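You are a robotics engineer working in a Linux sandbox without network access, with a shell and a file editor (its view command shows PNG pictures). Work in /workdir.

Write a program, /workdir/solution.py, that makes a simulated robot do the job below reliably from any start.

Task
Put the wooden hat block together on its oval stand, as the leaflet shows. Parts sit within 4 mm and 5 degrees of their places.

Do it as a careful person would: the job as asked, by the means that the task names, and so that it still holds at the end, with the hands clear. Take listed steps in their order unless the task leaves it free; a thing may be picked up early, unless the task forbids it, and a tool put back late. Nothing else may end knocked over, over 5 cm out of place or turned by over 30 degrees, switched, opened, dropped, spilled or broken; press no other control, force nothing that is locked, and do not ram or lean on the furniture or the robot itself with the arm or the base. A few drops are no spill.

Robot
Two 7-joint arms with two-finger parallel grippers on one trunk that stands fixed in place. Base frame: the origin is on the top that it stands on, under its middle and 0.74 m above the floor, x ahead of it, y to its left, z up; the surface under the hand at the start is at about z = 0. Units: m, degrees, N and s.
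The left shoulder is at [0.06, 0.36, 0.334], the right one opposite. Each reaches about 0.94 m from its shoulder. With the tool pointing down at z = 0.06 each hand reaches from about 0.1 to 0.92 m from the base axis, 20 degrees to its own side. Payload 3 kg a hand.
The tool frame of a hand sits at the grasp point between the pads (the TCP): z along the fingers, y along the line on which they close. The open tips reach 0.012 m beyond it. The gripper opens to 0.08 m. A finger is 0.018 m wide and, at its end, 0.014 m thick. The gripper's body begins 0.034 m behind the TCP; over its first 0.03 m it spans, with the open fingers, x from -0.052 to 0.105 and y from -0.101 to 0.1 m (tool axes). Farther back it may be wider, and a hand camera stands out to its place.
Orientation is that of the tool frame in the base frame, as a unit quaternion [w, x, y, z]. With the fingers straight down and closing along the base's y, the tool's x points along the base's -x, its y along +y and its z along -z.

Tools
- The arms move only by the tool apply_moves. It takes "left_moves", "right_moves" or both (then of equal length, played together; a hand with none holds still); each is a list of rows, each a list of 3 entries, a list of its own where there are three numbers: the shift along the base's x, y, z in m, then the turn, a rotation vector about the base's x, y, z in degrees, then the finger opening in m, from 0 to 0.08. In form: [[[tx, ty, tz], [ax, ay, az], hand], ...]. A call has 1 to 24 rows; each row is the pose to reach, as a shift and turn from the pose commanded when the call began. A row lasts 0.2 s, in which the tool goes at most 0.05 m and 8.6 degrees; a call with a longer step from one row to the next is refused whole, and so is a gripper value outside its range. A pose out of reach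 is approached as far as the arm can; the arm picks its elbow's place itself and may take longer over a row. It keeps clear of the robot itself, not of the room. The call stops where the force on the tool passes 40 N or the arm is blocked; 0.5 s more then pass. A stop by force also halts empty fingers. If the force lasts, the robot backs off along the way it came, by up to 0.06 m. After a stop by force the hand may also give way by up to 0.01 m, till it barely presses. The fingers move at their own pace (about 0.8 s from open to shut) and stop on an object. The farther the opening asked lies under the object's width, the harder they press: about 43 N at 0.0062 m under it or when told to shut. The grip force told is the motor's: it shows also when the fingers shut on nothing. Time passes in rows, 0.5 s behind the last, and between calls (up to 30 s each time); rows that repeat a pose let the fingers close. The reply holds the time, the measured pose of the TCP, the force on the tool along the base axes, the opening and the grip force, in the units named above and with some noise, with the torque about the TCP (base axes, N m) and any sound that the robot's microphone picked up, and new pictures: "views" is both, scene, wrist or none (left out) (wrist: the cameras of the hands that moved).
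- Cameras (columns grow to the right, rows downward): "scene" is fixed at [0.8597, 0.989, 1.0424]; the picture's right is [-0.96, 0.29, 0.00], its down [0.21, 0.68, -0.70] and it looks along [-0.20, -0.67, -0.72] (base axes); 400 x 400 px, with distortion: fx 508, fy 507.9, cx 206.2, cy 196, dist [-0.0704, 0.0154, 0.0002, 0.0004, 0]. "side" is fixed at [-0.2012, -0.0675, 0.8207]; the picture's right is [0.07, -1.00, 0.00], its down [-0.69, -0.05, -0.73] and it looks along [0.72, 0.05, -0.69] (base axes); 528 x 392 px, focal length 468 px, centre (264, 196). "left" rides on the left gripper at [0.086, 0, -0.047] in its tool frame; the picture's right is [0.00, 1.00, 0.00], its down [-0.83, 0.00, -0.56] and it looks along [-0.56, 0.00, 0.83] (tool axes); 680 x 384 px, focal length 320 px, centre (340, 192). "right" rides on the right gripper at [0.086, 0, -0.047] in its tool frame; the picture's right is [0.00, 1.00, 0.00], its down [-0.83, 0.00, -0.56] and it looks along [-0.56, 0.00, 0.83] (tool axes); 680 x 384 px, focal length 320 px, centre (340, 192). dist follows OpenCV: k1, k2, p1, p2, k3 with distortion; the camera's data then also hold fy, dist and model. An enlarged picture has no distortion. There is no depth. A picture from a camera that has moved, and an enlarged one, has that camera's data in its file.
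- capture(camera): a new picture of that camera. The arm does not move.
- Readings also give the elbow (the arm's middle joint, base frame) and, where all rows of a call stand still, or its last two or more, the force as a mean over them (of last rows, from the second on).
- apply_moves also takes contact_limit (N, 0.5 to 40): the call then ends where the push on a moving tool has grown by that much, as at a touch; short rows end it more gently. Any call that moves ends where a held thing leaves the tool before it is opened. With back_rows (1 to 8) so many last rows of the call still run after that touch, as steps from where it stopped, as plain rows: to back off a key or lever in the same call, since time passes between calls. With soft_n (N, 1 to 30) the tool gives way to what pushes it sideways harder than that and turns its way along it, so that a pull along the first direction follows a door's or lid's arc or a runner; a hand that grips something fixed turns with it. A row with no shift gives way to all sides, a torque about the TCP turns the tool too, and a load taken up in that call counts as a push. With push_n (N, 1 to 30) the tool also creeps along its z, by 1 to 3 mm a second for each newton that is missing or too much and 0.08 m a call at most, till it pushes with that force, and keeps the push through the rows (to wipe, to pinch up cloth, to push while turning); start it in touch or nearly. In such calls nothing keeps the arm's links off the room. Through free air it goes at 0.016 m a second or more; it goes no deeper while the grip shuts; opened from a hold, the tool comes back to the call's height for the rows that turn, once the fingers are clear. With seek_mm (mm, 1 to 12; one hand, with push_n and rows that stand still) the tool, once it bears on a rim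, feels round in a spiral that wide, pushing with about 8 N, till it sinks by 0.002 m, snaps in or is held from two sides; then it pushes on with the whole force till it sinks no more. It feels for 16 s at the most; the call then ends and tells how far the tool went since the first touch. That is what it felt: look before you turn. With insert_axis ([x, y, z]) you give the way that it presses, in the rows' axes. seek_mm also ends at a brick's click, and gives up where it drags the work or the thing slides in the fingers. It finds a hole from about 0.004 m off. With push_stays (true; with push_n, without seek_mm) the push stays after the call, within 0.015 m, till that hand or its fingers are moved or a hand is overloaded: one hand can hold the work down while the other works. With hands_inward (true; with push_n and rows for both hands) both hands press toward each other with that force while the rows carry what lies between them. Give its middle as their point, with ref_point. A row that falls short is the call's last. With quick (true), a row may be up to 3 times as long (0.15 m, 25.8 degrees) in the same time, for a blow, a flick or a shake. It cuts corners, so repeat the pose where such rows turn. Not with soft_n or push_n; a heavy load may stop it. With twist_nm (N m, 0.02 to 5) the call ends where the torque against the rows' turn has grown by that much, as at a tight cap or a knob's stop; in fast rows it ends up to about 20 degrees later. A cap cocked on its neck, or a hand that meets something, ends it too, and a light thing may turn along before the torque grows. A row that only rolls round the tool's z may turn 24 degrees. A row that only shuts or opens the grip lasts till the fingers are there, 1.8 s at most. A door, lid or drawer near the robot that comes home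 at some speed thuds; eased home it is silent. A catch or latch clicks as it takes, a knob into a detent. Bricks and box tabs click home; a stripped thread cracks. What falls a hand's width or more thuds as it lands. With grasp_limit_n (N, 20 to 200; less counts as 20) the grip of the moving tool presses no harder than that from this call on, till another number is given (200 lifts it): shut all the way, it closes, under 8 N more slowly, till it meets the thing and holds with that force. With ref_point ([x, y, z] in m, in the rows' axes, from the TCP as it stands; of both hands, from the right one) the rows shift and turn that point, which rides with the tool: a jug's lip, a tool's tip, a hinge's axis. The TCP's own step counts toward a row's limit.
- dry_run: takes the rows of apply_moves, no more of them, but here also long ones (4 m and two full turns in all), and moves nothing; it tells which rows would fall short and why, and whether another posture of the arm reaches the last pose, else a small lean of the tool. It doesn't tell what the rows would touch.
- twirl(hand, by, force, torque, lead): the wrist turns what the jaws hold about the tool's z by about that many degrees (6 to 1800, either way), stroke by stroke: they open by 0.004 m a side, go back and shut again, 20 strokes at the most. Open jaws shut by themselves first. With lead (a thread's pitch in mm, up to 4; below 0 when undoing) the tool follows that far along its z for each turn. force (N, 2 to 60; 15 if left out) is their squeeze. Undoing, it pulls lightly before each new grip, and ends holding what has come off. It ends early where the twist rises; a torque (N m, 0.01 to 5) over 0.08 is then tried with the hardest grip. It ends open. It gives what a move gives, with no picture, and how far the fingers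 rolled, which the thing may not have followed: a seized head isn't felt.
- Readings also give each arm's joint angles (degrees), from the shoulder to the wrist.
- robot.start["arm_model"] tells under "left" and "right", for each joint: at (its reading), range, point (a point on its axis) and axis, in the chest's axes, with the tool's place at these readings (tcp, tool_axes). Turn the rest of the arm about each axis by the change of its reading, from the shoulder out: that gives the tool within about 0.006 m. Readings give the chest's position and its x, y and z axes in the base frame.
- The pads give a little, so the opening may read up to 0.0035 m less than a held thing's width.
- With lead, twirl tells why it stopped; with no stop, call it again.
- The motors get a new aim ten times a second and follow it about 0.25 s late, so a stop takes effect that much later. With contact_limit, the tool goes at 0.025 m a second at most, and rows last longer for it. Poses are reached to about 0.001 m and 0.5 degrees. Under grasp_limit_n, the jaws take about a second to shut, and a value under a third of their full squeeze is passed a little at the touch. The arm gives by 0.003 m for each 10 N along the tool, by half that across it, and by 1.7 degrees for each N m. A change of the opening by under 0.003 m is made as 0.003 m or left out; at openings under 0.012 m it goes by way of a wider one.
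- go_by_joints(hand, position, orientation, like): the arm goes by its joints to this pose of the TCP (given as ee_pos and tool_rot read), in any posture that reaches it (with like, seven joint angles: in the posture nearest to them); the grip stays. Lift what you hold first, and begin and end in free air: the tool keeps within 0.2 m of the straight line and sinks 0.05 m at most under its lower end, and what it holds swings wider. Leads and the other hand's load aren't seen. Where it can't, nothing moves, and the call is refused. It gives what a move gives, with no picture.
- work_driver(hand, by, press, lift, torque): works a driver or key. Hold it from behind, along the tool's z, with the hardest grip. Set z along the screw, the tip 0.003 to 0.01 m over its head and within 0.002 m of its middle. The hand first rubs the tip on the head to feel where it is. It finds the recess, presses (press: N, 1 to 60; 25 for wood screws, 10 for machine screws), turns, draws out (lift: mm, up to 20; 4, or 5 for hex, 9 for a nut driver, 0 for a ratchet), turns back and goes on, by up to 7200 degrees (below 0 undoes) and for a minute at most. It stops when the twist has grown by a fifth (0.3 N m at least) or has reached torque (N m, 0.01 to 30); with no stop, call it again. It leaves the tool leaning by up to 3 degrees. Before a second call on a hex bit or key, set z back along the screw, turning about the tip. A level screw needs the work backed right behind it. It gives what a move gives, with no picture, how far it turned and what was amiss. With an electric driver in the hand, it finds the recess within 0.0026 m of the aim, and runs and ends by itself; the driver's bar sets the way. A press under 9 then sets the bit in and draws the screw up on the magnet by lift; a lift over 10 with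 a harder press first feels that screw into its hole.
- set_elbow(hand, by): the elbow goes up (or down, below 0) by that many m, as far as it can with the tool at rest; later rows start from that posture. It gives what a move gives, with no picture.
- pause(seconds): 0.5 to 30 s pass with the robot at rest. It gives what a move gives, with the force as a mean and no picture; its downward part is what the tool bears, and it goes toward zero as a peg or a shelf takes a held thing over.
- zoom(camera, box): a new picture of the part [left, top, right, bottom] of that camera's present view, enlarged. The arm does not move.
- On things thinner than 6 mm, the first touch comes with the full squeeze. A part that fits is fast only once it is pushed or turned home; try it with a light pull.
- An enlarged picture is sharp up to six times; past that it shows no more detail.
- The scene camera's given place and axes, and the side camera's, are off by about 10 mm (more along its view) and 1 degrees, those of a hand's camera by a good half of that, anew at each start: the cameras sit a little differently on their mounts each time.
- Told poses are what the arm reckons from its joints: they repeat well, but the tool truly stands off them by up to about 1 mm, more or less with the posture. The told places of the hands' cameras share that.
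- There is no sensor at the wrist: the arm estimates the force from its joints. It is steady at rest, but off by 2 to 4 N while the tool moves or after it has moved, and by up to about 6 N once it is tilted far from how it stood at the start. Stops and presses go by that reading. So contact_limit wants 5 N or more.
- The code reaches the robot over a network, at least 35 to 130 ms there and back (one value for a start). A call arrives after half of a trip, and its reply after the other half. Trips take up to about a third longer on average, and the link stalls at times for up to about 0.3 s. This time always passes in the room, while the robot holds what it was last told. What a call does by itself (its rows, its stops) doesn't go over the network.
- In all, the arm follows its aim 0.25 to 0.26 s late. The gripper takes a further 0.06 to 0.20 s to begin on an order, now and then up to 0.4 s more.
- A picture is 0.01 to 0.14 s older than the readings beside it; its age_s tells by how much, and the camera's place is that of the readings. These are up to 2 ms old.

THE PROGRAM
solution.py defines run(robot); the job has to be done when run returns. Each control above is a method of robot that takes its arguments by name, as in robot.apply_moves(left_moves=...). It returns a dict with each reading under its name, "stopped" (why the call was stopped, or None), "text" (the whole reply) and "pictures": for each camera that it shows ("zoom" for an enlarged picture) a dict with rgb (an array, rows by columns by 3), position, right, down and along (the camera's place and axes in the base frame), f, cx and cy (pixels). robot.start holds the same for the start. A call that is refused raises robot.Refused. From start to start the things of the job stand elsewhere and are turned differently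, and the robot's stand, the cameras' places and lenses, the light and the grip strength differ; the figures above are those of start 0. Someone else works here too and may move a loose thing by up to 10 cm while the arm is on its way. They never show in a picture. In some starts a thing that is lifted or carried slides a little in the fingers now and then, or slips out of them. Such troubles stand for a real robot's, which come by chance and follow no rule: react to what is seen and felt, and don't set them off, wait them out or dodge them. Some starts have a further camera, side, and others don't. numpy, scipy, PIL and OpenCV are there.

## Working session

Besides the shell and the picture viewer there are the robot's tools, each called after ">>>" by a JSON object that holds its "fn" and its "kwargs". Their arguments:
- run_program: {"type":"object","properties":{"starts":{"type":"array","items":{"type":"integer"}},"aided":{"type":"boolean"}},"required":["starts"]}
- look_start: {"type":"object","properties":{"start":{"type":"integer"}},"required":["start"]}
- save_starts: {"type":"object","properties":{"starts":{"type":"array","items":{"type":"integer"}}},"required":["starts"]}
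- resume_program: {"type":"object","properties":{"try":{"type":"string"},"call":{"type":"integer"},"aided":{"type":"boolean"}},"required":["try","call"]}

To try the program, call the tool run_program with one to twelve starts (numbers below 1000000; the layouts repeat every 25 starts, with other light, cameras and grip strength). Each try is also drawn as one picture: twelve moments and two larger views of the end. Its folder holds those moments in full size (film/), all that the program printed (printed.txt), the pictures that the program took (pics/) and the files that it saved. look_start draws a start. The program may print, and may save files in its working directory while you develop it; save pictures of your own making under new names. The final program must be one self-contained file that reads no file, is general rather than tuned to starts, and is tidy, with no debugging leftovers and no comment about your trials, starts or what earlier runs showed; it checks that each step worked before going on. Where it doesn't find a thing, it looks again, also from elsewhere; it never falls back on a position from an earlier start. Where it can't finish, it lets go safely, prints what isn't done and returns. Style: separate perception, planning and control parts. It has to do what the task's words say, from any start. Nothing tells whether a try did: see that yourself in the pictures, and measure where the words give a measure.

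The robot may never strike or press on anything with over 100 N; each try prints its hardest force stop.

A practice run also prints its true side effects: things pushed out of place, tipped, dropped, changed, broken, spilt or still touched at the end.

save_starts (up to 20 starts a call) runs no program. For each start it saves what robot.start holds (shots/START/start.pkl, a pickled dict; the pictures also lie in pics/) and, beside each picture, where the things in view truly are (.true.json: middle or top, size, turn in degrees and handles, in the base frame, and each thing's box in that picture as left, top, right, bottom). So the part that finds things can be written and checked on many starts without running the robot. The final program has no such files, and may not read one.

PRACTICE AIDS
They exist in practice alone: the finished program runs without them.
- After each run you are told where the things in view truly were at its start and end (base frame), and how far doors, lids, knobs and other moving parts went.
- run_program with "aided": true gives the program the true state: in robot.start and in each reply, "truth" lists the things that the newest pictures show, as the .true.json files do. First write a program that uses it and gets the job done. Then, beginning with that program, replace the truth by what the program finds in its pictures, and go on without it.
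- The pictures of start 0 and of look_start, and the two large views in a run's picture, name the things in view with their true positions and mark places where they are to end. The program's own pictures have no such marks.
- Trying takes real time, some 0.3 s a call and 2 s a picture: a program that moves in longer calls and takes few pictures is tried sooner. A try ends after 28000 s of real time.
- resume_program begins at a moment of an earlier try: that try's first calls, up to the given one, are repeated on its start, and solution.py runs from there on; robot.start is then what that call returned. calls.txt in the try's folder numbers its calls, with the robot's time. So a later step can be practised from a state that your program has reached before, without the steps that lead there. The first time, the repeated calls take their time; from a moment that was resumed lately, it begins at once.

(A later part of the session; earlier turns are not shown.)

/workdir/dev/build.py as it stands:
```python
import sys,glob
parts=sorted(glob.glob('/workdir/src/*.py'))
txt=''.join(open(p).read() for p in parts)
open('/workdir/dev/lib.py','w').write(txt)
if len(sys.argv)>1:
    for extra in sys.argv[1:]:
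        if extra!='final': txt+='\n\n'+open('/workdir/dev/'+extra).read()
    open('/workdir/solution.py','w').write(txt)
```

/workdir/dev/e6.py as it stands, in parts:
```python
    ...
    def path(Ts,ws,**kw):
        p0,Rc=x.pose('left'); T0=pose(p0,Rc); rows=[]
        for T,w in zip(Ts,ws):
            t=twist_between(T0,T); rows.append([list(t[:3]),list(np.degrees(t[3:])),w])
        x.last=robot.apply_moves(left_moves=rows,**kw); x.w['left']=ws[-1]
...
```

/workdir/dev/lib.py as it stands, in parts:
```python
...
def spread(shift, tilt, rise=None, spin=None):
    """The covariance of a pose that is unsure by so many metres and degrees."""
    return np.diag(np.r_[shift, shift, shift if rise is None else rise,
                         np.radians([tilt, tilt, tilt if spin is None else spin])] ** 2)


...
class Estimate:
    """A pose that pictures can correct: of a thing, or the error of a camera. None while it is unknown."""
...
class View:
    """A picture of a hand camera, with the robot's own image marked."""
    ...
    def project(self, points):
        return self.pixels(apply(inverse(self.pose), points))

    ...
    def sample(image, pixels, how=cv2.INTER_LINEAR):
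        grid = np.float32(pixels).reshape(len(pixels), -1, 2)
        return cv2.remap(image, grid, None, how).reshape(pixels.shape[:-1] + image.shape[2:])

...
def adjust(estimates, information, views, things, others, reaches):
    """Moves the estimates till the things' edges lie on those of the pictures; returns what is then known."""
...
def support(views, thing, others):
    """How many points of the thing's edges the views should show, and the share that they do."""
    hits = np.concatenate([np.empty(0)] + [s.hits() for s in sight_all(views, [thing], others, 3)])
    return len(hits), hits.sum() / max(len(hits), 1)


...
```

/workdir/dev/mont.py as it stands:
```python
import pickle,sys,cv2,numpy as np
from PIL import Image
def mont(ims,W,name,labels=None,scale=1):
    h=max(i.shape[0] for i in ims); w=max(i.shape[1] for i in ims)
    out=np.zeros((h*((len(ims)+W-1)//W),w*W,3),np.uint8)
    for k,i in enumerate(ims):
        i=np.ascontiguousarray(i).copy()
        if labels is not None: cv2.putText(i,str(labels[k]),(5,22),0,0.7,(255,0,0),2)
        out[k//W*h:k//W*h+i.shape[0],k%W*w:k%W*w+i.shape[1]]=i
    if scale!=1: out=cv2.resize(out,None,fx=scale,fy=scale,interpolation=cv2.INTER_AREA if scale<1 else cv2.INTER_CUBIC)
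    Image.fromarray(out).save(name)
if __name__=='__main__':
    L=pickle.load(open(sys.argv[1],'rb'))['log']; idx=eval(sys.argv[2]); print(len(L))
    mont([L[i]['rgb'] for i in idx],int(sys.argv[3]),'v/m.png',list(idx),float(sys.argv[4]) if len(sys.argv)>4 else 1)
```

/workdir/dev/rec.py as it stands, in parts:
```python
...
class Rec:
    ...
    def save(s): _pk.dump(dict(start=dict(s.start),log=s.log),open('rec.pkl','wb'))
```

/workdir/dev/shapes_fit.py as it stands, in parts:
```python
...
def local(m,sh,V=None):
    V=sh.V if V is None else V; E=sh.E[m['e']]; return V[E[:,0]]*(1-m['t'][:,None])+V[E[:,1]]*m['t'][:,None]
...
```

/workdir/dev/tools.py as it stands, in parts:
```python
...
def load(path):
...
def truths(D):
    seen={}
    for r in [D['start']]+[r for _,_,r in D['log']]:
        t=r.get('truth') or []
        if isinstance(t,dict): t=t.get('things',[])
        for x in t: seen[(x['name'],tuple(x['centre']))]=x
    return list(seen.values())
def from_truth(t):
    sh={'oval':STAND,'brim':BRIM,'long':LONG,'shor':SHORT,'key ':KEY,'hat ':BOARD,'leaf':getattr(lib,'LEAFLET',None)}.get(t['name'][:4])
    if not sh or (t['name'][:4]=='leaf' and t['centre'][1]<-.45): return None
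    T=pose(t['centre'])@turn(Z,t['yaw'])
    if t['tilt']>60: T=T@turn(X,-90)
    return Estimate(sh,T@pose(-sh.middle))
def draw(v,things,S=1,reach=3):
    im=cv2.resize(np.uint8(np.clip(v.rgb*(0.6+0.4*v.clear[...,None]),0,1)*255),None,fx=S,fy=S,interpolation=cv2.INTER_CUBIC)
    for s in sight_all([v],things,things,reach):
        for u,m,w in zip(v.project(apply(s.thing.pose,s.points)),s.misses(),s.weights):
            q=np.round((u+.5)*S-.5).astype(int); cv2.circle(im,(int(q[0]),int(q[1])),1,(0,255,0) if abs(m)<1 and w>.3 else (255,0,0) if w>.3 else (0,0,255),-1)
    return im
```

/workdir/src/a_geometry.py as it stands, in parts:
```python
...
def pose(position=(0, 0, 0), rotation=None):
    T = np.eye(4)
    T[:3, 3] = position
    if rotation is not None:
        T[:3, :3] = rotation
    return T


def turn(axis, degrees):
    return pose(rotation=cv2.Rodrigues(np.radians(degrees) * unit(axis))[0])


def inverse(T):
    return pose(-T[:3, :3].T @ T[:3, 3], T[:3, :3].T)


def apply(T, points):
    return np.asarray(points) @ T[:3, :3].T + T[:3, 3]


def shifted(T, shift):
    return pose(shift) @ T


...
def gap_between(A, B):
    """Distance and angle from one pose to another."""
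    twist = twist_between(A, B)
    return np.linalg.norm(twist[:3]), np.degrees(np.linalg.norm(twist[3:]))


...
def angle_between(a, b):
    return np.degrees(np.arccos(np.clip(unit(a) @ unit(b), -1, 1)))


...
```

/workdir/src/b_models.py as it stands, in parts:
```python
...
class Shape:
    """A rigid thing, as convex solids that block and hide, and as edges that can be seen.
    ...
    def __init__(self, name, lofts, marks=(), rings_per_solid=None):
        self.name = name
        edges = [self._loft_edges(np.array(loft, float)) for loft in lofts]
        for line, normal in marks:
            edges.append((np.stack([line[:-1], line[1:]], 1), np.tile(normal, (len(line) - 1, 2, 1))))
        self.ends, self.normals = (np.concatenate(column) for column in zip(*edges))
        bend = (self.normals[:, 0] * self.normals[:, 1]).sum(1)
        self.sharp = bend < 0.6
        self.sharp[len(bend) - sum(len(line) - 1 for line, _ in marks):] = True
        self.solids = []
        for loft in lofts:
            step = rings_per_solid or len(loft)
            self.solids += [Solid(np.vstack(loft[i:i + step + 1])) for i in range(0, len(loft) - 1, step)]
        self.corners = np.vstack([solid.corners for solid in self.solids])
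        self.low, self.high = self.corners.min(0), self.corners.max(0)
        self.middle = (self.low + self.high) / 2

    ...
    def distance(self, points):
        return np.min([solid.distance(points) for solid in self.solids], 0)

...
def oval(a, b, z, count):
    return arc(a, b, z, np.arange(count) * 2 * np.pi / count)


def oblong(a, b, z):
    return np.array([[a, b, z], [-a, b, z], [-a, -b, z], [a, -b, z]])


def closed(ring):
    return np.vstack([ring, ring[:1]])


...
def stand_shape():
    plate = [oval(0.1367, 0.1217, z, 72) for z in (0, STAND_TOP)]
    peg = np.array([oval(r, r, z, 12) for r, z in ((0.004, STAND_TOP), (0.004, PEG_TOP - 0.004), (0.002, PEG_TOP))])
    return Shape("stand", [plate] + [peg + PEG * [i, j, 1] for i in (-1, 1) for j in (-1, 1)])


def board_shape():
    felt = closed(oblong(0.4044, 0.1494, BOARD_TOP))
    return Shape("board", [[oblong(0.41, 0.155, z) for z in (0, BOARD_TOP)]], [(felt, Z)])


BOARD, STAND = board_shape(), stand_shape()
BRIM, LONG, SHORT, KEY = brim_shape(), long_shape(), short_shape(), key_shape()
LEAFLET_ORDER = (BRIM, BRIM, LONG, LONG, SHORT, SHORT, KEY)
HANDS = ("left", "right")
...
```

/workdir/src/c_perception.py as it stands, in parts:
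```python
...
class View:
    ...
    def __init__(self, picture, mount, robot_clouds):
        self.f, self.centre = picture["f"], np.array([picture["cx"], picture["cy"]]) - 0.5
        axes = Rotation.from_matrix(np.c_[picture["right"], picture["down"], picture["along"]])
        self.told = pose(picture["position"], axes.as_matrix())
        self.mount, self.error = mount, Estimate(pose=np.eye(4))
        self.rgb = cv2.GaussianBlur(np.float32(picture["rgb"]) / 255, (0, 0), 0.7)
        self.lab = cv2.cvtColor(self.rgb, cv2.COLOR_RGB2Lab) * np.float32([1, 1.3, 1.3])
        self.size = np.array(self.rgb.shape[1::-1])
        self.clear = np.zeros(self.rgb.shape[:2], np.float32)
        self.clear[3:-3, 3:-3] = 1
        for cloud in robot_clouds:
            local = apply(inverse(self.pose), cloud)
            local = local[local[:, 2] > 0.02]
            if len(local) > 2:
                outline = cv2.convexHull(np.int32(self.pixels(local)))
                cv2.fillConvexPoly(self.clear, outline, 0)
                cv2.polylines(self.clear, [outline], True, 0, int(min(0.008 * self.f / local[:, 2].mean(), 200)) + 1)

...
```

View /workdir/v/m.png

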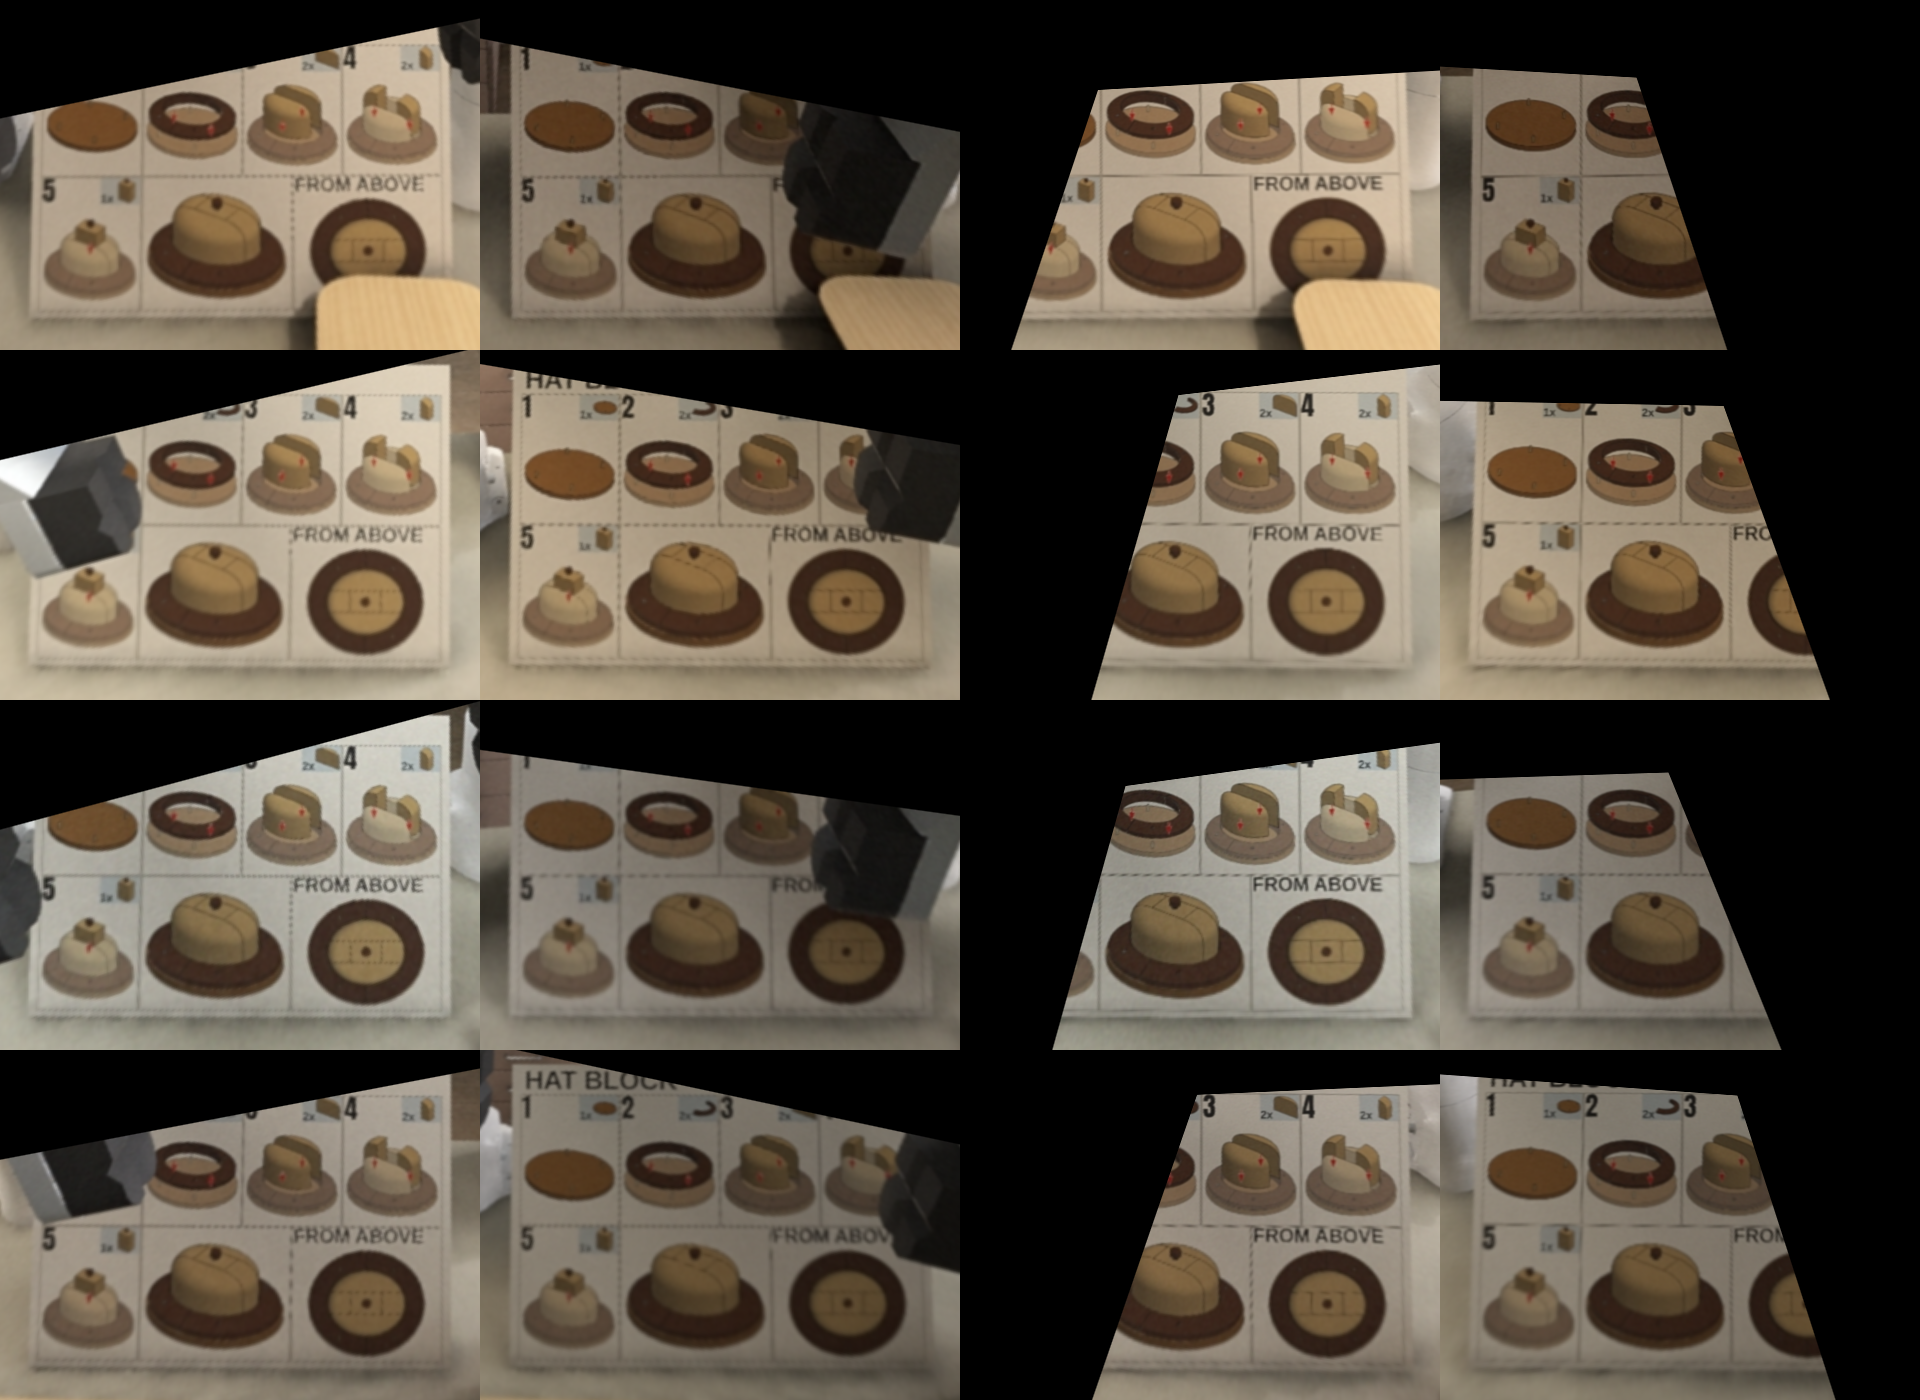

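```bash
cd /workdir; python - <<'E'
s=open('/workdir/src/b_models.py').read()
s=s.replace('''BOARD, STAND = board_shape(), stand_shape()
''','''# The leaflet's leaning page, and the ovals printed on it: middle and half axes.
PAGE = pose((0.0955, 0, 0)) @ turn(Y, 63) @ turn(Z, 90)
PRINTED_OVALS = ((0.125, 0.068, 0.0585, 0.0535), (-0.026, 0.063, 0.069, 0.04), (-0.151, 0.196, 0.045, 0.0255))


def printed_ovals(scale=1.0):
    return [apply(PAGE, scale * oval(a, b, 0, 24) + [u, v, 0]) for u, v, a, b in PRINTED_OVALS]


def leaflet_shape():
    ends = [[(0.0955, y, 0), (-0.0393, y, 0.2646), (-0.0965, y, 0)] for y in (-0.21, 0.21)]
    return Shape("leaflet", [ends], [(closed(ring), PAGE[:3, 2]) for ring in printed_ovals()])


BOARD, STAND, LEAFLET = board_shape(), stand_shape(), leaflet_shape()
''')
open('/workdir/src/b_models.py','w').write(s)
E
cat > src/c_search.py <<'E'


# ======================================================================================
# Perception: searching the table for the things, and keeping track of them
# ======================================================================================

def tints(view):
    """How yellow and how red each pixel is, whatever its brightness."""
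    red, green, blue = np.log(view.rgb + 0.02).transpose(2, 0, 1)
    return np.dstack([(red + green) / 2 - blue, red - green])


def table_tint(views):
    """The commonest tint among the brighter pixels."""
    bright = np.vstack([tints(v)[(v.clear > 0) & (v.rgb[..., 1] > np.median(v.rgb[..., 1])) & (v.rgb[..., 0] < 0.97)]
                        for v in views])
    counts, edges = np.histogram(bright[:, 0], 60, (-0.15, 0.45))
    peak = edges[np.convolve(counts, np.ones(3), "same").argmax()] + 0.005
    return np.median(bright[np.abs(bright[:, 0] - peak) < 0.02], 0)


def colour_masks(view, table):
    yellow, red = (tints(view) - table).transpose(2, 0, 1)
    wood = (yellow > 0.09) | (red > 0.12)
    dark = wood & (red > 0.7 * yellow)
    felt = (yellow < -0.07) & (yellow > -0.25)
    return {"pale": wood & ~dark, "dark": dark, "wood": wood, "board": wood | felt, "table": ~wood & (yellow > -0.06),
            "unsure": wood | (view.rgb[..., 0] > 0.97)}


class Volume:
    """The space over the table, in cells, with the pixels that look through each of them."""

    CELL = 0.006
    LOW = np.array([-0.1, -0.9, 0.002])
    COUNTS = (185, 300, 34)

    def __init__(self, views):
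        self.views = views
        tables = {mount: table_tint([v for v in views if v.mount is mount]) for mount in {v.mount for v in views}}
        self.masks = [colour_masks(view, tables[view.mount]) for view in views]
        cells = np.float32(self.LOW + self.CELL * np.indices(self.COUNTS).reshape(3, -1).T)
        self.pixels = [np.float32(view.project(cells)).reshape(self.COUNTS[0], -1, 2) for view in views]

    def evidence(self, colour, known=()):
        """From -1 to 1: how well the pictures agree that a cell has the colour and isn't a known thing."""
        votes = seen = 0
        for view, masks, pixels in zip(self.views, self.masks, self.pixels):
            vote = np.float32(np.where(masks[colour], 1, np.where(masks["unsure"], 0, -4))) * view.clear
            for thing in known:
                for solid in thing.shape.solids:
                    outline = cv2.convexHull(np.int32(view.project(apply(thing.pose, solid.corners)).round()))
                    cv2.fillConvexPoly(vote, outline, 0)
            vote = view.sample(vote, pixels, cv2.INTER_NEAREST)
            votes, seen = votes + vote, seen + (vote != 0)
        return np.clip(votes / (seen + 1), -1, 1).reshape(self.COUNTS)

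    def table_top(self):
        """Which columns of cells stand on the table."""
        bare = cv2.morphologyEx(np.uint8(self.evidence("table")[..., 0] > 0.3), cv2.MORPH_OPEN, np.ones((5, 5)))
        patches = [c for c in cv2.findContours(bare, cv2.RETR_EXTERNAL, cv2.CHAIN_APPROX_SIMPLE)[0]
                   if cv2.contourArea(c) * self.CELL ** 2 > 0.01]
        if not patches:
            return np.ones(bare.shape, bool)
        return cv2.fillConvexPoly(0 * bare, cv2.convexHull(np.vstack(patches)), 1) > 0

    def index(self, points):
        return np.round(points / self.CELL).astype(int) @ [self.COUNTS[1] * self.COUNTS[2], self.COUNTS[2], 1]


class Pattern:
    """Points that have a thing's colour and points round it that haven't, and the ways it can rest."""

    def __init__(self, shape, colour, downs=(-Z,), turns=range(0, 360, 10), points=None):
        self.shape, self.colour = shape, colour
        self.inside, self.outside = (p[::len(p) // 120 + 1] for p in points or self._filling(shape))
        self.anchor = self.inside[np.linalg.norm(self.inside - self.inside.mean(0), axis=1).argmin()]
        self.rests = []
        for down in downs:
            rest = turn(np.cross(down, -Z) if abs(down[2]) < 1 else X, angle_between(down, -Z))
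            self.rests += [turn(Z, yaw) @ shifted(rest, -apply(rest, shape.corners)[:, 2].min() * Z) for yaw in turns]

    @staticmethod
    def _filling(shape):
        points = np.random.default_rng(0).uniform(shape.low - 0.02, shape.high + 0.02, (6000, 3))
        depth = shape.distance(points)
        return points[depth < -0.003], points[(depth > 0.006) & (depth < 0.016) & (points[:, 2] > 0)]

    def proposals(self, volume, evidence, top, floors, count):
        """The poses that match the evidence best, each unlike the better ones."""
        matches = []
        for rest, floor in itertools.product(self.rests, floors):
            anchor = apply(rest, self.anchor)
            level = int(round((anchor[2] + floor - volume.LOW[2]) / volume.CELL))
            spots = np.argwhere((evidence[..., level] > 0.25) & top)
            if not len(spots):
                continue
            spots = spots[::len(spots) // 1500 + 1]
            spots = np.c_[spots, np.full(len(spots), level)] * volume.CELL
            inside, outside = (evidence.take(volume.index(spots)[:, None] + volume.index(apply(rest, p) - anchor),
                                             mode="clip").mean(1) for p in (self.inside, self.outside))
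            scores = inside - 0.6 * outside
            for _ in range(3):
                best = scores.argmax()
                matches.append((scores[best], shifted(rest, np.r_[(spots[best] + volume.LOW - anchor)[:2], floor])))
                scores[np.linalg.norm(spots - spots[best], axis=1) < 0.04] = -2
        chosen = []
        for score, T in sorted(matches, key=lambda match: -match[0]):
            if score > 0.3 and len(chosen) < count and all(np.any(np.greater(gap_between(T, C), (0.025, 25))) for C in chosen):
                chosen.append(T)
        return chosen


def board_points():
    inside = np.array([(x, y, 0.009) for x in np.linspace(-0.39, 0.39, 21) for y in (-0.135, 0, 0.135)])
    return inside, np.vstack([inside[inside[:, 1] != 0] * [1, 1.3, 1], inside[np.abs(inside[:, 0]) > 0.3] * 0 + 0][:1]
                             + [[(x, y, 0.009) for x in (-0.43, 0.43) for y in np.linspace(-0.14, 0.14, 9)]])


HALF_TURN = range(0, 180, 10)
PATTERNS = {pattern.shape: pattern for pattern in (
    Pattern(BOARD, "board", turns=range(0, 180, 2), points=board_points()),
    Pattern(LEAFLET, "wood", turns=range(0, 360, 3),
            points=(np.vstack(printed_ovals(0.3) + printed_ovals(0.7)), np.vstack(printed_ovals(1.25)))),
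    Pattern(STAND, "pale", turns=HALF_TURN),
    Pattern(BRIM, "dark", (-Z, Z)),
    Pattern(LONG, "pale", (-Z, Y, -Y)),
    Pattern(SHORT, "pale", (-Z, Y, -Y, X, -X)),
    Pattern(KEY, "pale", (-Z, X, Y)))}


class Scene:
    """Where the things are believed to be, how the cameras sit on the hands, and how sure all that is."""

    ON_TABLE = spread(0.01, 0.05, rise=0.0005, spin=5)
    ANYHOW = spread(0.01, 8)
    VIEW_ERROR = spread(0.0004, 0.06)
    GOOD_SUPPORT = 0.6

    def __init__(self):
        self.mounts = {hand: Estimate(pose=np.eye(4)) for hand in HANDS}
        self.board, self.leaflet, self.stand = Estimate(BOARD), Estimate(LEAFLET), Estimate(STAND)
        self.parts = [Estimate(shape) for shape in LEAFLET_ORDER]
        self.things = [self.board, self.leaflet, self.stand] + self.parts
        self.slots = {e: 6 * i + np.arange(6) for i, e in enumerate(list(self.mounts.values()) + self.things)}
        self.doubt = block_diag(*[spread(0.006, 0.7)] * len(self.slots))

    def found(self):
        return [thing for thing in self.things if thing.pose is not None]

    def missing(self):
        return [thing for thing in self.things if thing.pose is None]

    def assume(self, thing, T, doubt):
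        """Forgets what was known of a thing's pose, and takes it to be T."""
        thing.pose = T
        self.doubt[self.slots[thing]] = self.doubt[:, self.slots[thing]] = 0
        self.loosen(thing, doubt)

    def loosen(self, thing, doubt):
        self.doubt[np.ix_(self.slots[thing], self.slots[thing])] += doubt

    def correct(self, views, reaches, learn=True):
        """Fits the mounts and all found things to the views."""
        things = self.found()
        estimates = list(self.mounts.values()) + things
        where = np.concatenate([self.slots[e] for e in estimates])
        information = np.linalg.inv(block_diag(self.doubt[np.ix_(where, where)], *[self.VIEW_ERROR] * len(views)))
        known = adjust(estimates + [view.error for view in views], information, views, things, things, reaches)
        if learn:
            self.doubt[np.ix_(where, where)] = np.linalg.inv(known)[:len(where), :len(where)]

    def search(self, views):
        """Finds the missing things: the board first, since it shows how the cameras sit."""
        if self.board.pose is None:
            self._take_best(views, self._candidates(Volume(views), [BOARD], [0.0]))
        volume = Volume(views)
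        for floors in ([0.005], [0.005], [0.005, 0.026, 0.045]):
            shapes = [shape for shape in PATTERNS if any(thing.shape is shape for thing in self.missing())]
            self._take_best(views, self._candidates(volume, shapes, floors))
        self.correct(views, (3, 2))

    def _first_doubt(self, shape):
        return self.ON_TABLE if shape in (BOARD, LEAFLET) else self.ANYHOW

    def _candidates(self, volume, shapes, floors):
        """Guesses at things of these shapes, each drawn to the pictures' edges."""
        known = [thing for thing in self.found() if thing is not self.board]
        candidates, top = [], volume.table_top()
        for shape in shapes:
            pattern, flat = PATTERNS[shape], shape in (BOARD, LEAFLET)
            evidence = volume.evidence(pattern.colour, known)
            for T in pattern.proposals(volume, evidence, top, [0.0] if flat else floors, 3 if flat else 12):
                guess = Estimate(shape, T)
                adjust([guess], np.linalg.inv(self._first_doubt(shape)), volume.views, [guess], known, (12, 8, 6, 4, 3))
                candidates.append(guess)
        return candidates

    def _take_best(self, views, candidates):
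        """Accepts the best supported guesses one by one, as long as they fit in with those before."""
        while True:
            wanted = {thing.shape: thing for thing in self.missing()}
            candidates = [guess for guess in candidates if guess.shape in wanted and not self._overlaps(guess)]
            shares = [share * count / (count + 10) for count, share in (support(views, g, self.found()) for g in candidates)]
            first_of_all = not self.found()
            if not candidates or max(shares) < self.GOOD_SUPPORT - 0.5 * first_of_all:
                return
            best = candidates[int(np.argmax(shares))]
            self.assume(wanted[best.shape], best.pose, self._first_doubt(best.shape))
            self.correct(views, (12, 8, 6, 4, 3) if first_of_all else (4, 3), learn=False)

    def _overlaps(self, guess):
        points = apply(guess.pose, guess.shape.skin)
        return points[:, 2].min() < -0.006 or any(
            thing.shape.distance(apply(inverse(thing.pose), points)).min() < -0.006 for thing in self.found())
E
python - <<'E'
s=open('/workdir/src/c_search.py').read()
a=s.index('def board_points'); b=s.index('HALF_TURN =')
s=s[:a]+'''def frame_points(a, b):
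    """Points along an oblong at about the height of the board."""
    corners = closed(oblong(a, b, 0.009))
    return np.linspace(corners[:-1], corners[1:], 16).reshape(-1, 3)


'''+s[b:]
s=s.replace("points=board_points()","points=(frame_points(0.392, 0.137), frame_points(0.428, 0.173))")
open('/workdir/src/c_search.py','w').write(s)
E
python dev/build.py; cd dev; cat > t4.py <<'E'
from tools import *
import sys
def one(path,sel=slice(0,8),pic=False):
    D,shots=load(path); sc=Scene(); t=time.time()
    views=[View(x['pic'],sc.mounts[x['cam']],x['clouds']) for x in shots[sel]]
    sc.search(views); tr=[e for t_ in truths(D) if (e:=from_truth(t_))]
    o=f'{path[-16:-8]} {time.time()-t:.0f}s '
    for th in sc.things:
        n=th.shape.name[:2]
        if th.pose is None: o+=f'{n} MISSING|'; continue
        c=[e for e in tr if e.shape is th.shape]
        d=min([np.linalg.norm((apply(e.pose,e.shape.middle)-apply(th.pose,e.shape.middle))) for e in c]+[.099])
        tilt=angle_between(th.pose[:3,2],Z)
        o+=f'{n} {100*support(views,th,sc.found())[1]:.0f} {d*1e3:.0f}'+(f' t{tilt:.0f}' if tilt>1.5 else '')+'|'
    if pic: mont([draw(v,sc.found()) for v in views],3,'../v/m.png',scale=.9)
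    return o
if __name__=='__main__':
    from multiprocessing import Pool
    cv2.setNumThreads(0)
    paths=[p for a in sys.argv[1:] for p in sorted(glob.glob(f'../runs/{a}/rec.pkl'))]
    if len(paths)==1: print(one(paths[0],pic=True))
    else:
        with Pool(2) as p:
            for o in p.imap(one,paths): print(o,flush=True)
E
export OMP_NUM_THREADS=1 OPENBLAS_NUM_THREADS=1; time python t4.py '011_start*'
```

```text
1_start0 16s bo 67 34|le 69 99|st 88 2|br 81 2|br 81 2|lo 97 1|lo 97 1|sh 87 1|sh 87 1|ke MISSING|
1_start1 16s bo 85 1|le MISSING|st 89 2|br 85 2|br 85 2|lo 96 3|lo 96 3|sh 90 3|sh 90 3|ke 91 3|
_start10 13s bo 89 3|le 69 99|st 88 2|br 83 1|br 83 1|lo 97 2|lo 97 2|sh 89 2|sh 89 2|ke 91 2|
_start11 14s bo 85 3|le MISSING|st 87 1|br 82 1|br 82 1|lo 95 2|lo 95 2 t8|sh 92 1|sh 92 1|ke 82 1|
1_start2 21s bo 58 5|le MISSING|st MISSING|br MISSING|br MISSING|lo MISSING|lo MISSING|sh MISSING|sh MISSING|ke MISSING|
1_start3 15s bo 64 37|le 66 2|st 87 3|br 83 2|br 81 3|lo 90 3 t8|lo 90 3 t8|sh 87 2|sh 87 2|ke MISSING|
1_start4 14s bo 82 3|le 68 99|st 88 2|br 84 2|br 84 2|lo 98 2|lo 98 2|sh 94 1|sh 94 1|ke 94 2|
1_start5 15s bo 94 2|le 72 99|st 89 2|br 82 2|br 82 2|lo 96 2|lo 96 2|sh 89 2|sh 89 2|ke 84 2|
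1_start6 15s bo 93 1|le 68 99|st 88 1|br 80 1|br 80 1|lo 92 2 t7|lo 92 2 t7|sh 91 2|sh 86 2|ke 90 1|
1_start7 15s bo 84 4|le 65 2|st 86 2|br 84 2|br 84 2|lo 95 1|lo 95 1|sh 88 1|sh 88 1|ke MISSING|
1_start8 12s bo 93 3|le 67 99|st 89 1|br 87 1|br 87 1|lo 96 1|lo 96 1|sh 91 1|sh 91 1|ke 89 1|
1_start9 14s bo 90 1|le MISSING|st 86 1|br 84 1 t4|br 84 1 t4|lo 97 2|lo 97 2|sh 90 2|sh 90 2|ke MISSING|
real	1m35.070s
user	2m54.986s
sys	0m4.337s
```

```bash
cd /workdir/dev; cat > t5.py <<'E'
from tools import *
out=pickle.load(open('../v/t1.pkl','rb'))
ims=[]
for s in (0,2,9):
    D,shots=load(f'../runs/011_start{s}/rec.pkl'); sc=Scene()
    for h in HANDS: sc.mounts[h].pose=out[s][1][h]
    views=[View(x['pic'],sc.mounts[x['cam']],x['clouds']) for x in shots[:8]]
    V=Volume(views); top=V.table_top()
    for c,l in (('table',0),('board',1),('pale',4),('pale',10),('wood',9),('dark',2)):
        e=V.evidence(c)[...,l]; im=np.dstack([np.clip(e,0,1)*255,np.clip(e,0,1)*255+top*30*(e<=0),np.clip(-e,0,1)*120]).astype(np.uint8); ims.append(im)
mont(ims,3,'../v/m.png',scale=1.6)
E
python t5.py
```

```text
(no output)
```

View /workdir/v/m.png

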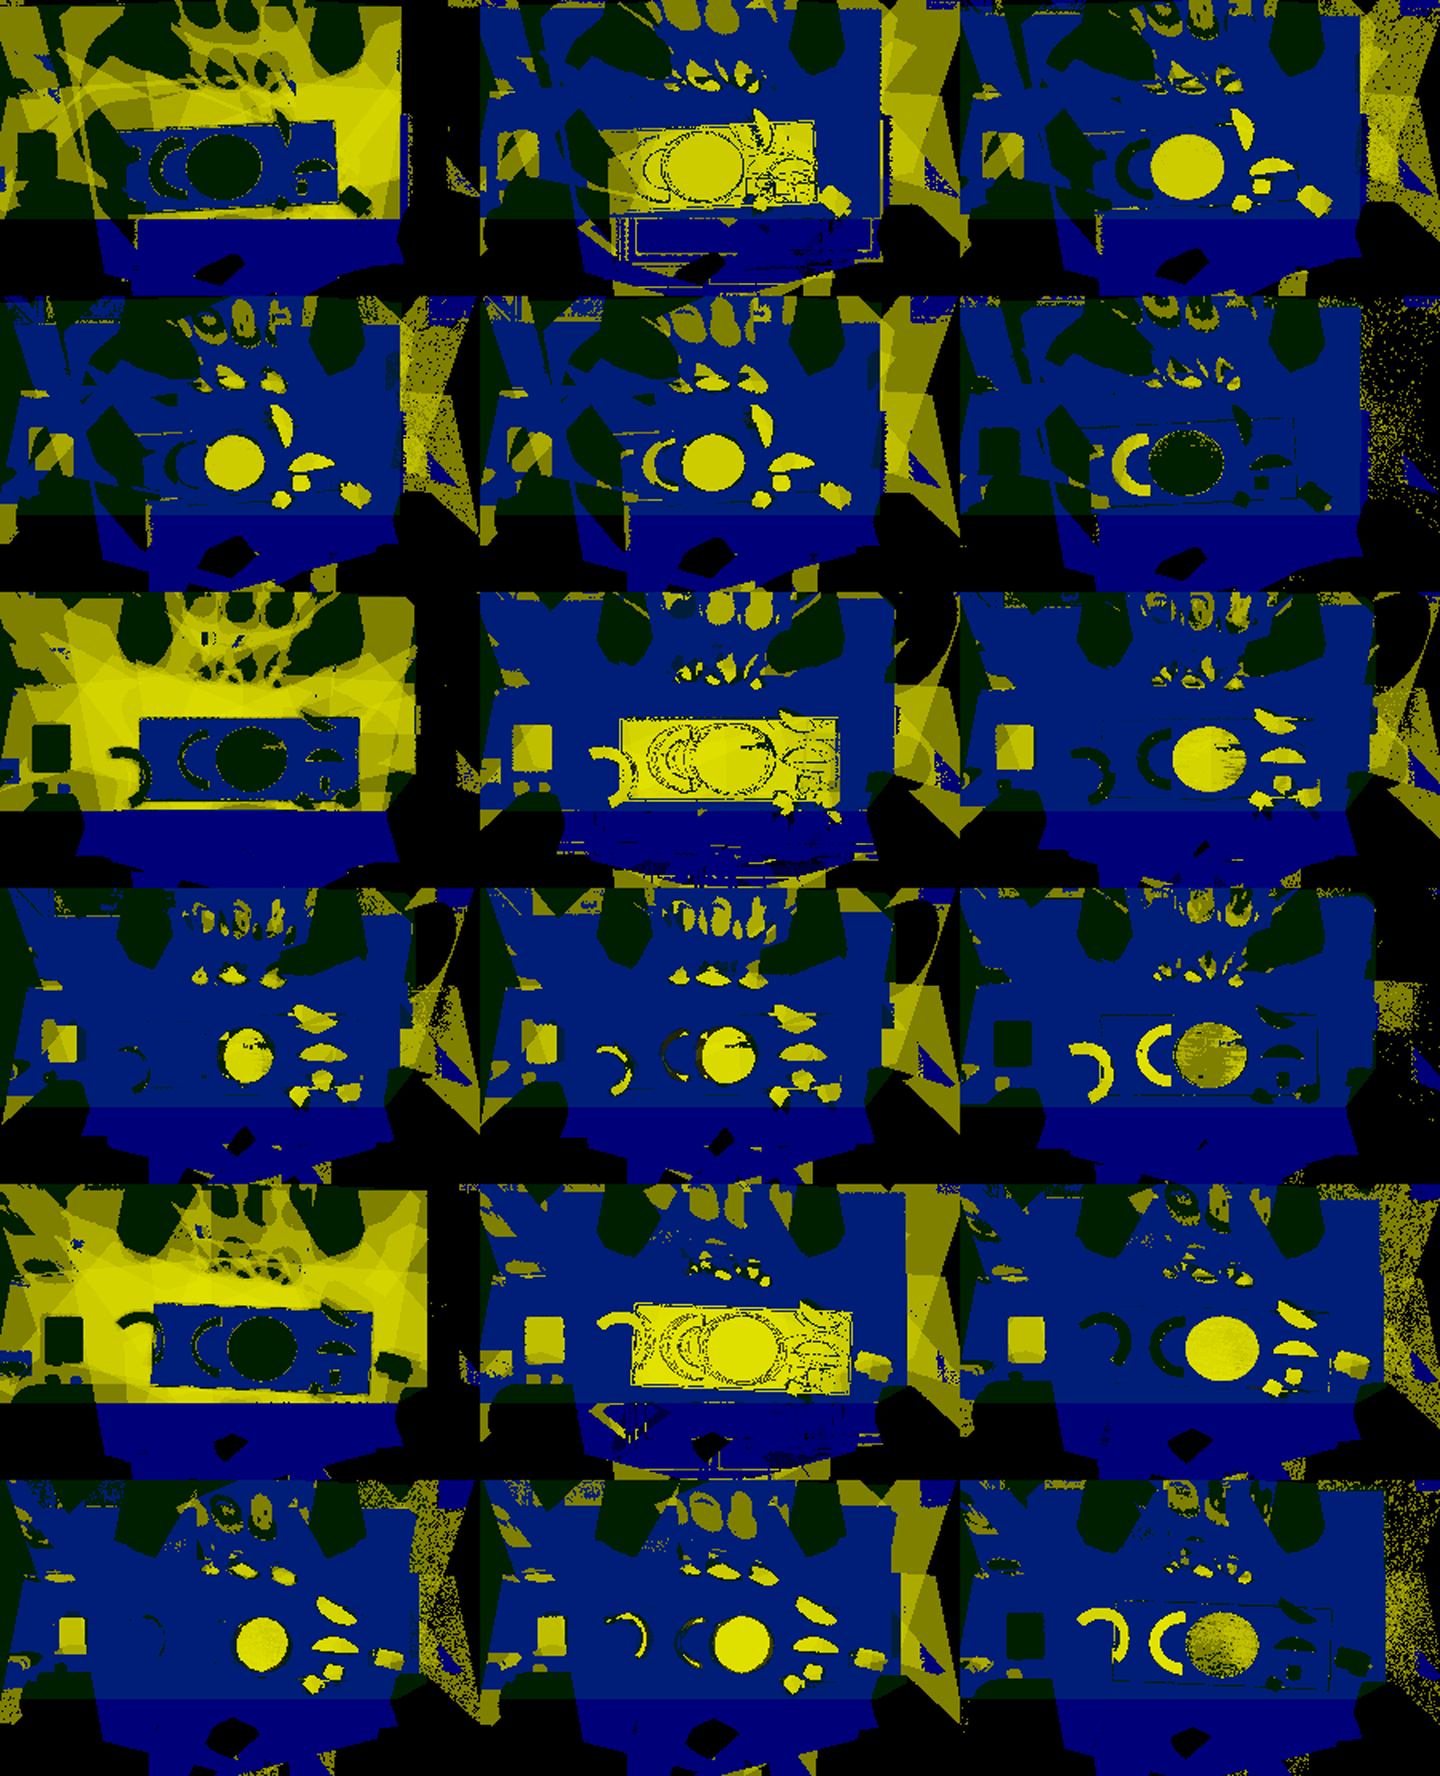

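```bash
cd /workdir/dev; python - <<'E'
from tools import *
D,shots=load(f'../runs/011_start0/rec.pkl'); sc=Scene()
views=[View(x['pic'],sc.mounts[x['cam']],x['clouds']) for x in shots[4:8]]
mont([draw(v,[]) for v in views],2,'../v/m.png',scale=.7)
print([ (n,r['stopped']) for n,kw,r in D['log'] if r['stopped']], [x['state']['right_ee_pos'] for x in shots[4:8]])
E
```

```text
[] [[0.4251, -0.4292, 0.4573], [0.4465, -0.1436, 0.4617], [0.5787, -0.1299, 0.4665], [0.5767, -0.4805, 0.4487]]
```

View /workdir/v/m.png

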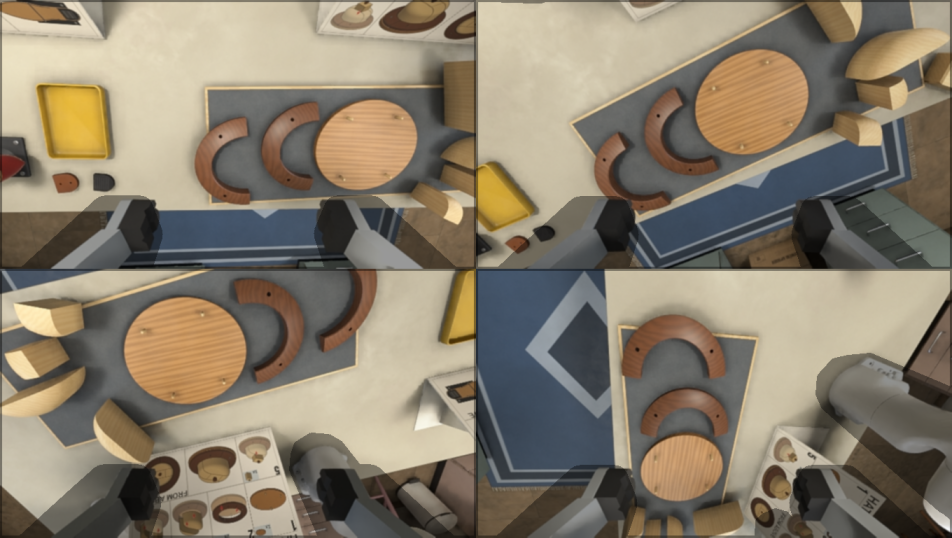

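```bash
cd /workdir; python - <<'E'
s=open('src/c_perception.py').read()
s=s.replace("local = local[local[:, 2] > 0.02]","local = local[local[:, 2] > 0.04]")
open('src/c_perception.py','w').write(s)
s=open('src/c_search.py').read()
s=s.replace('''    return {"pale": wood & ~dark, "dark": dark, "wood": wood, "board": wood | felt, "table": ~wood & (yellow > -0.06),
            "unsure": wood | (view.rgb[..., 0] > 0.97)}''','''    board = cv2.morphologyEx(np.uint8(wood | felt), cv2.MORPH_CLOSE, np.ones((5, 5))) > 0
    return {"pale": wood & ~dark, "dark": dark, "wood": wood, "board": board, "table": ~wood & (yellow > -0.06),
            "unsure": wood | (view.rgb[..., 0] > 0.97)}''')
a=s.index('    def _overlaps')
s=s[:a]+'''    def _overlaps(self, guess):
        points = apply(guess.pose, np.vstack([guess.shape.skin, guess.shape.core]))
        return points[:, 2].min() < -0.006 or any(
            thing.shape.distance(apply(inverse(thing.pose), points)).min() < -0.007 for thing in self.found())
'''
open('src/c_search.py','w').write(s)
s=open('src/b_models.py').read()
s=s.replace('''        self.low, self.high = self.corners.min(0), self.corners.max(0)
''','''        self.core = np.array([solid.corners.mean(0) for solid in self.solids])
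        self.low, self.high = self.corners.min(0), self.corners.max(0)
''')
open('src/b_models.py','w').write(s)
E
python dev/build.py; cd dev; export OMP_NUM_THREADS=1 OPENBLAS_NUM_THREADS=1; time python t4.py '011_start*'
```

```text
1_start0 14s bo 64 99|le 68 99|st 88 2|br 81 2|br 81 2|lo 98 1|lo 96 1|sh 91 1|sh 95 1|ke 83 1 t89|
1_start1 19s bo 91 1|le MISSING|st 88 2|br 80 2|br 85 2|lo MISSING|lo 95 2|sh 88 3|sh 91 2|ke 91 2|
_start10 13s bo 94 4|le 69 99|st 88 2|br 84 2|br 84 2|lo 97 2|lo 96 2|sh 87 2|sh 92 2|ke 91 2|
_start11 16s bo 87 3|le MISSING|st 87 1|br 82 1|br 82 1|lo 95 1|lo 95 2 t8|sh 79 2|sh 92 1|ke 82 1|
1_start2 21s bo 59 6|le MISSING|st MISSING|br MISSING|br MISSING|lo MISSING|lo MISSING|sh MISSING|sh MISSING|ke MISSING|
1_start3 13s bo 84 4|le 66 2|st 88 3|br 83 2|br 83 2|lo 94 2|lo 89 3 t8|sh 90 2|sh 88 2|ke 90 2 t15|
1_start4 14s bo 91 3|le 67 99|st 88 2|br 84 2|br 84 2|lo 94 2|lo 98 2|sh 89 2|sh 94 1|ke 94 2|
1_start5 14s bo 90 2|le 72 99|st 89 1|br 84 2|br 84 2|lo 94 2|lo 95 2|sh 94 2|sh 91 2|ke 89 1|
1_start6 18s bo 93 1|le 68 99|st 88 1|br 80 1|br 80 1|lo 96 2|lo 93 2 t7|sh 90 2|sh 86 2|ke 90 2|
1_start7 15s bo 87 3|le 66 2|st 86 1|br 84 1|br 84 1|lo 98 0|lo 95 0|sh 65 3|sh 90 1|ke 92 0|
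1_start8 13s bo 89 3|le 67 99|st 89 1|br 86 1|br 86 1|lo 93 2 t89|lo 95 1|sh 91 1|sh 93 1|ke 89 1|
1_start9 16s bo 91 1|le MISSING|st 86 1|br 84 1 t4|br 84 1|lo 96 2|lo 97 2|sh 92 2|sh 94 2|ke 70 18 t94|
real	1m37.187s
user	2m59.543s
sys	0m4.073s
```

```bash
cd /workdir/dev; export OMP_NUM_THREADS=1 OPENBLAS_NUM_THREADS=1; python t4.py '011_start2'; cp ../v/m.png ../v/m1.png; python t4.py '011_start7'; python - <<'E'
from PIL import Image
a=Image.open('../v/m1.png'); b=Image.open('../v/m.png'); h=a.height*2//3
c=Image.new('RGB',(a.width,2*h)); c.paste(a.crop((0,0,a.width,h)),(0,0)); c.paste(b.crop((0,0,a.width,h)),(0,h)); c.save('../v/m.png')
E
```

```text
1_start2 19s bo 59 6|le MISSING|st MISSING|br MISSING|br MISSING|lo MISSING|lo MISSING|sh MISSING|sh MISSING|ke MISSING|
1_start7 13s bo 87 3|le 66 2|st 86 1|br 84 1|br 84 1|lo 98 0|lo 95 0|sh 65 3|sh 90 1|ke 92 0|
```

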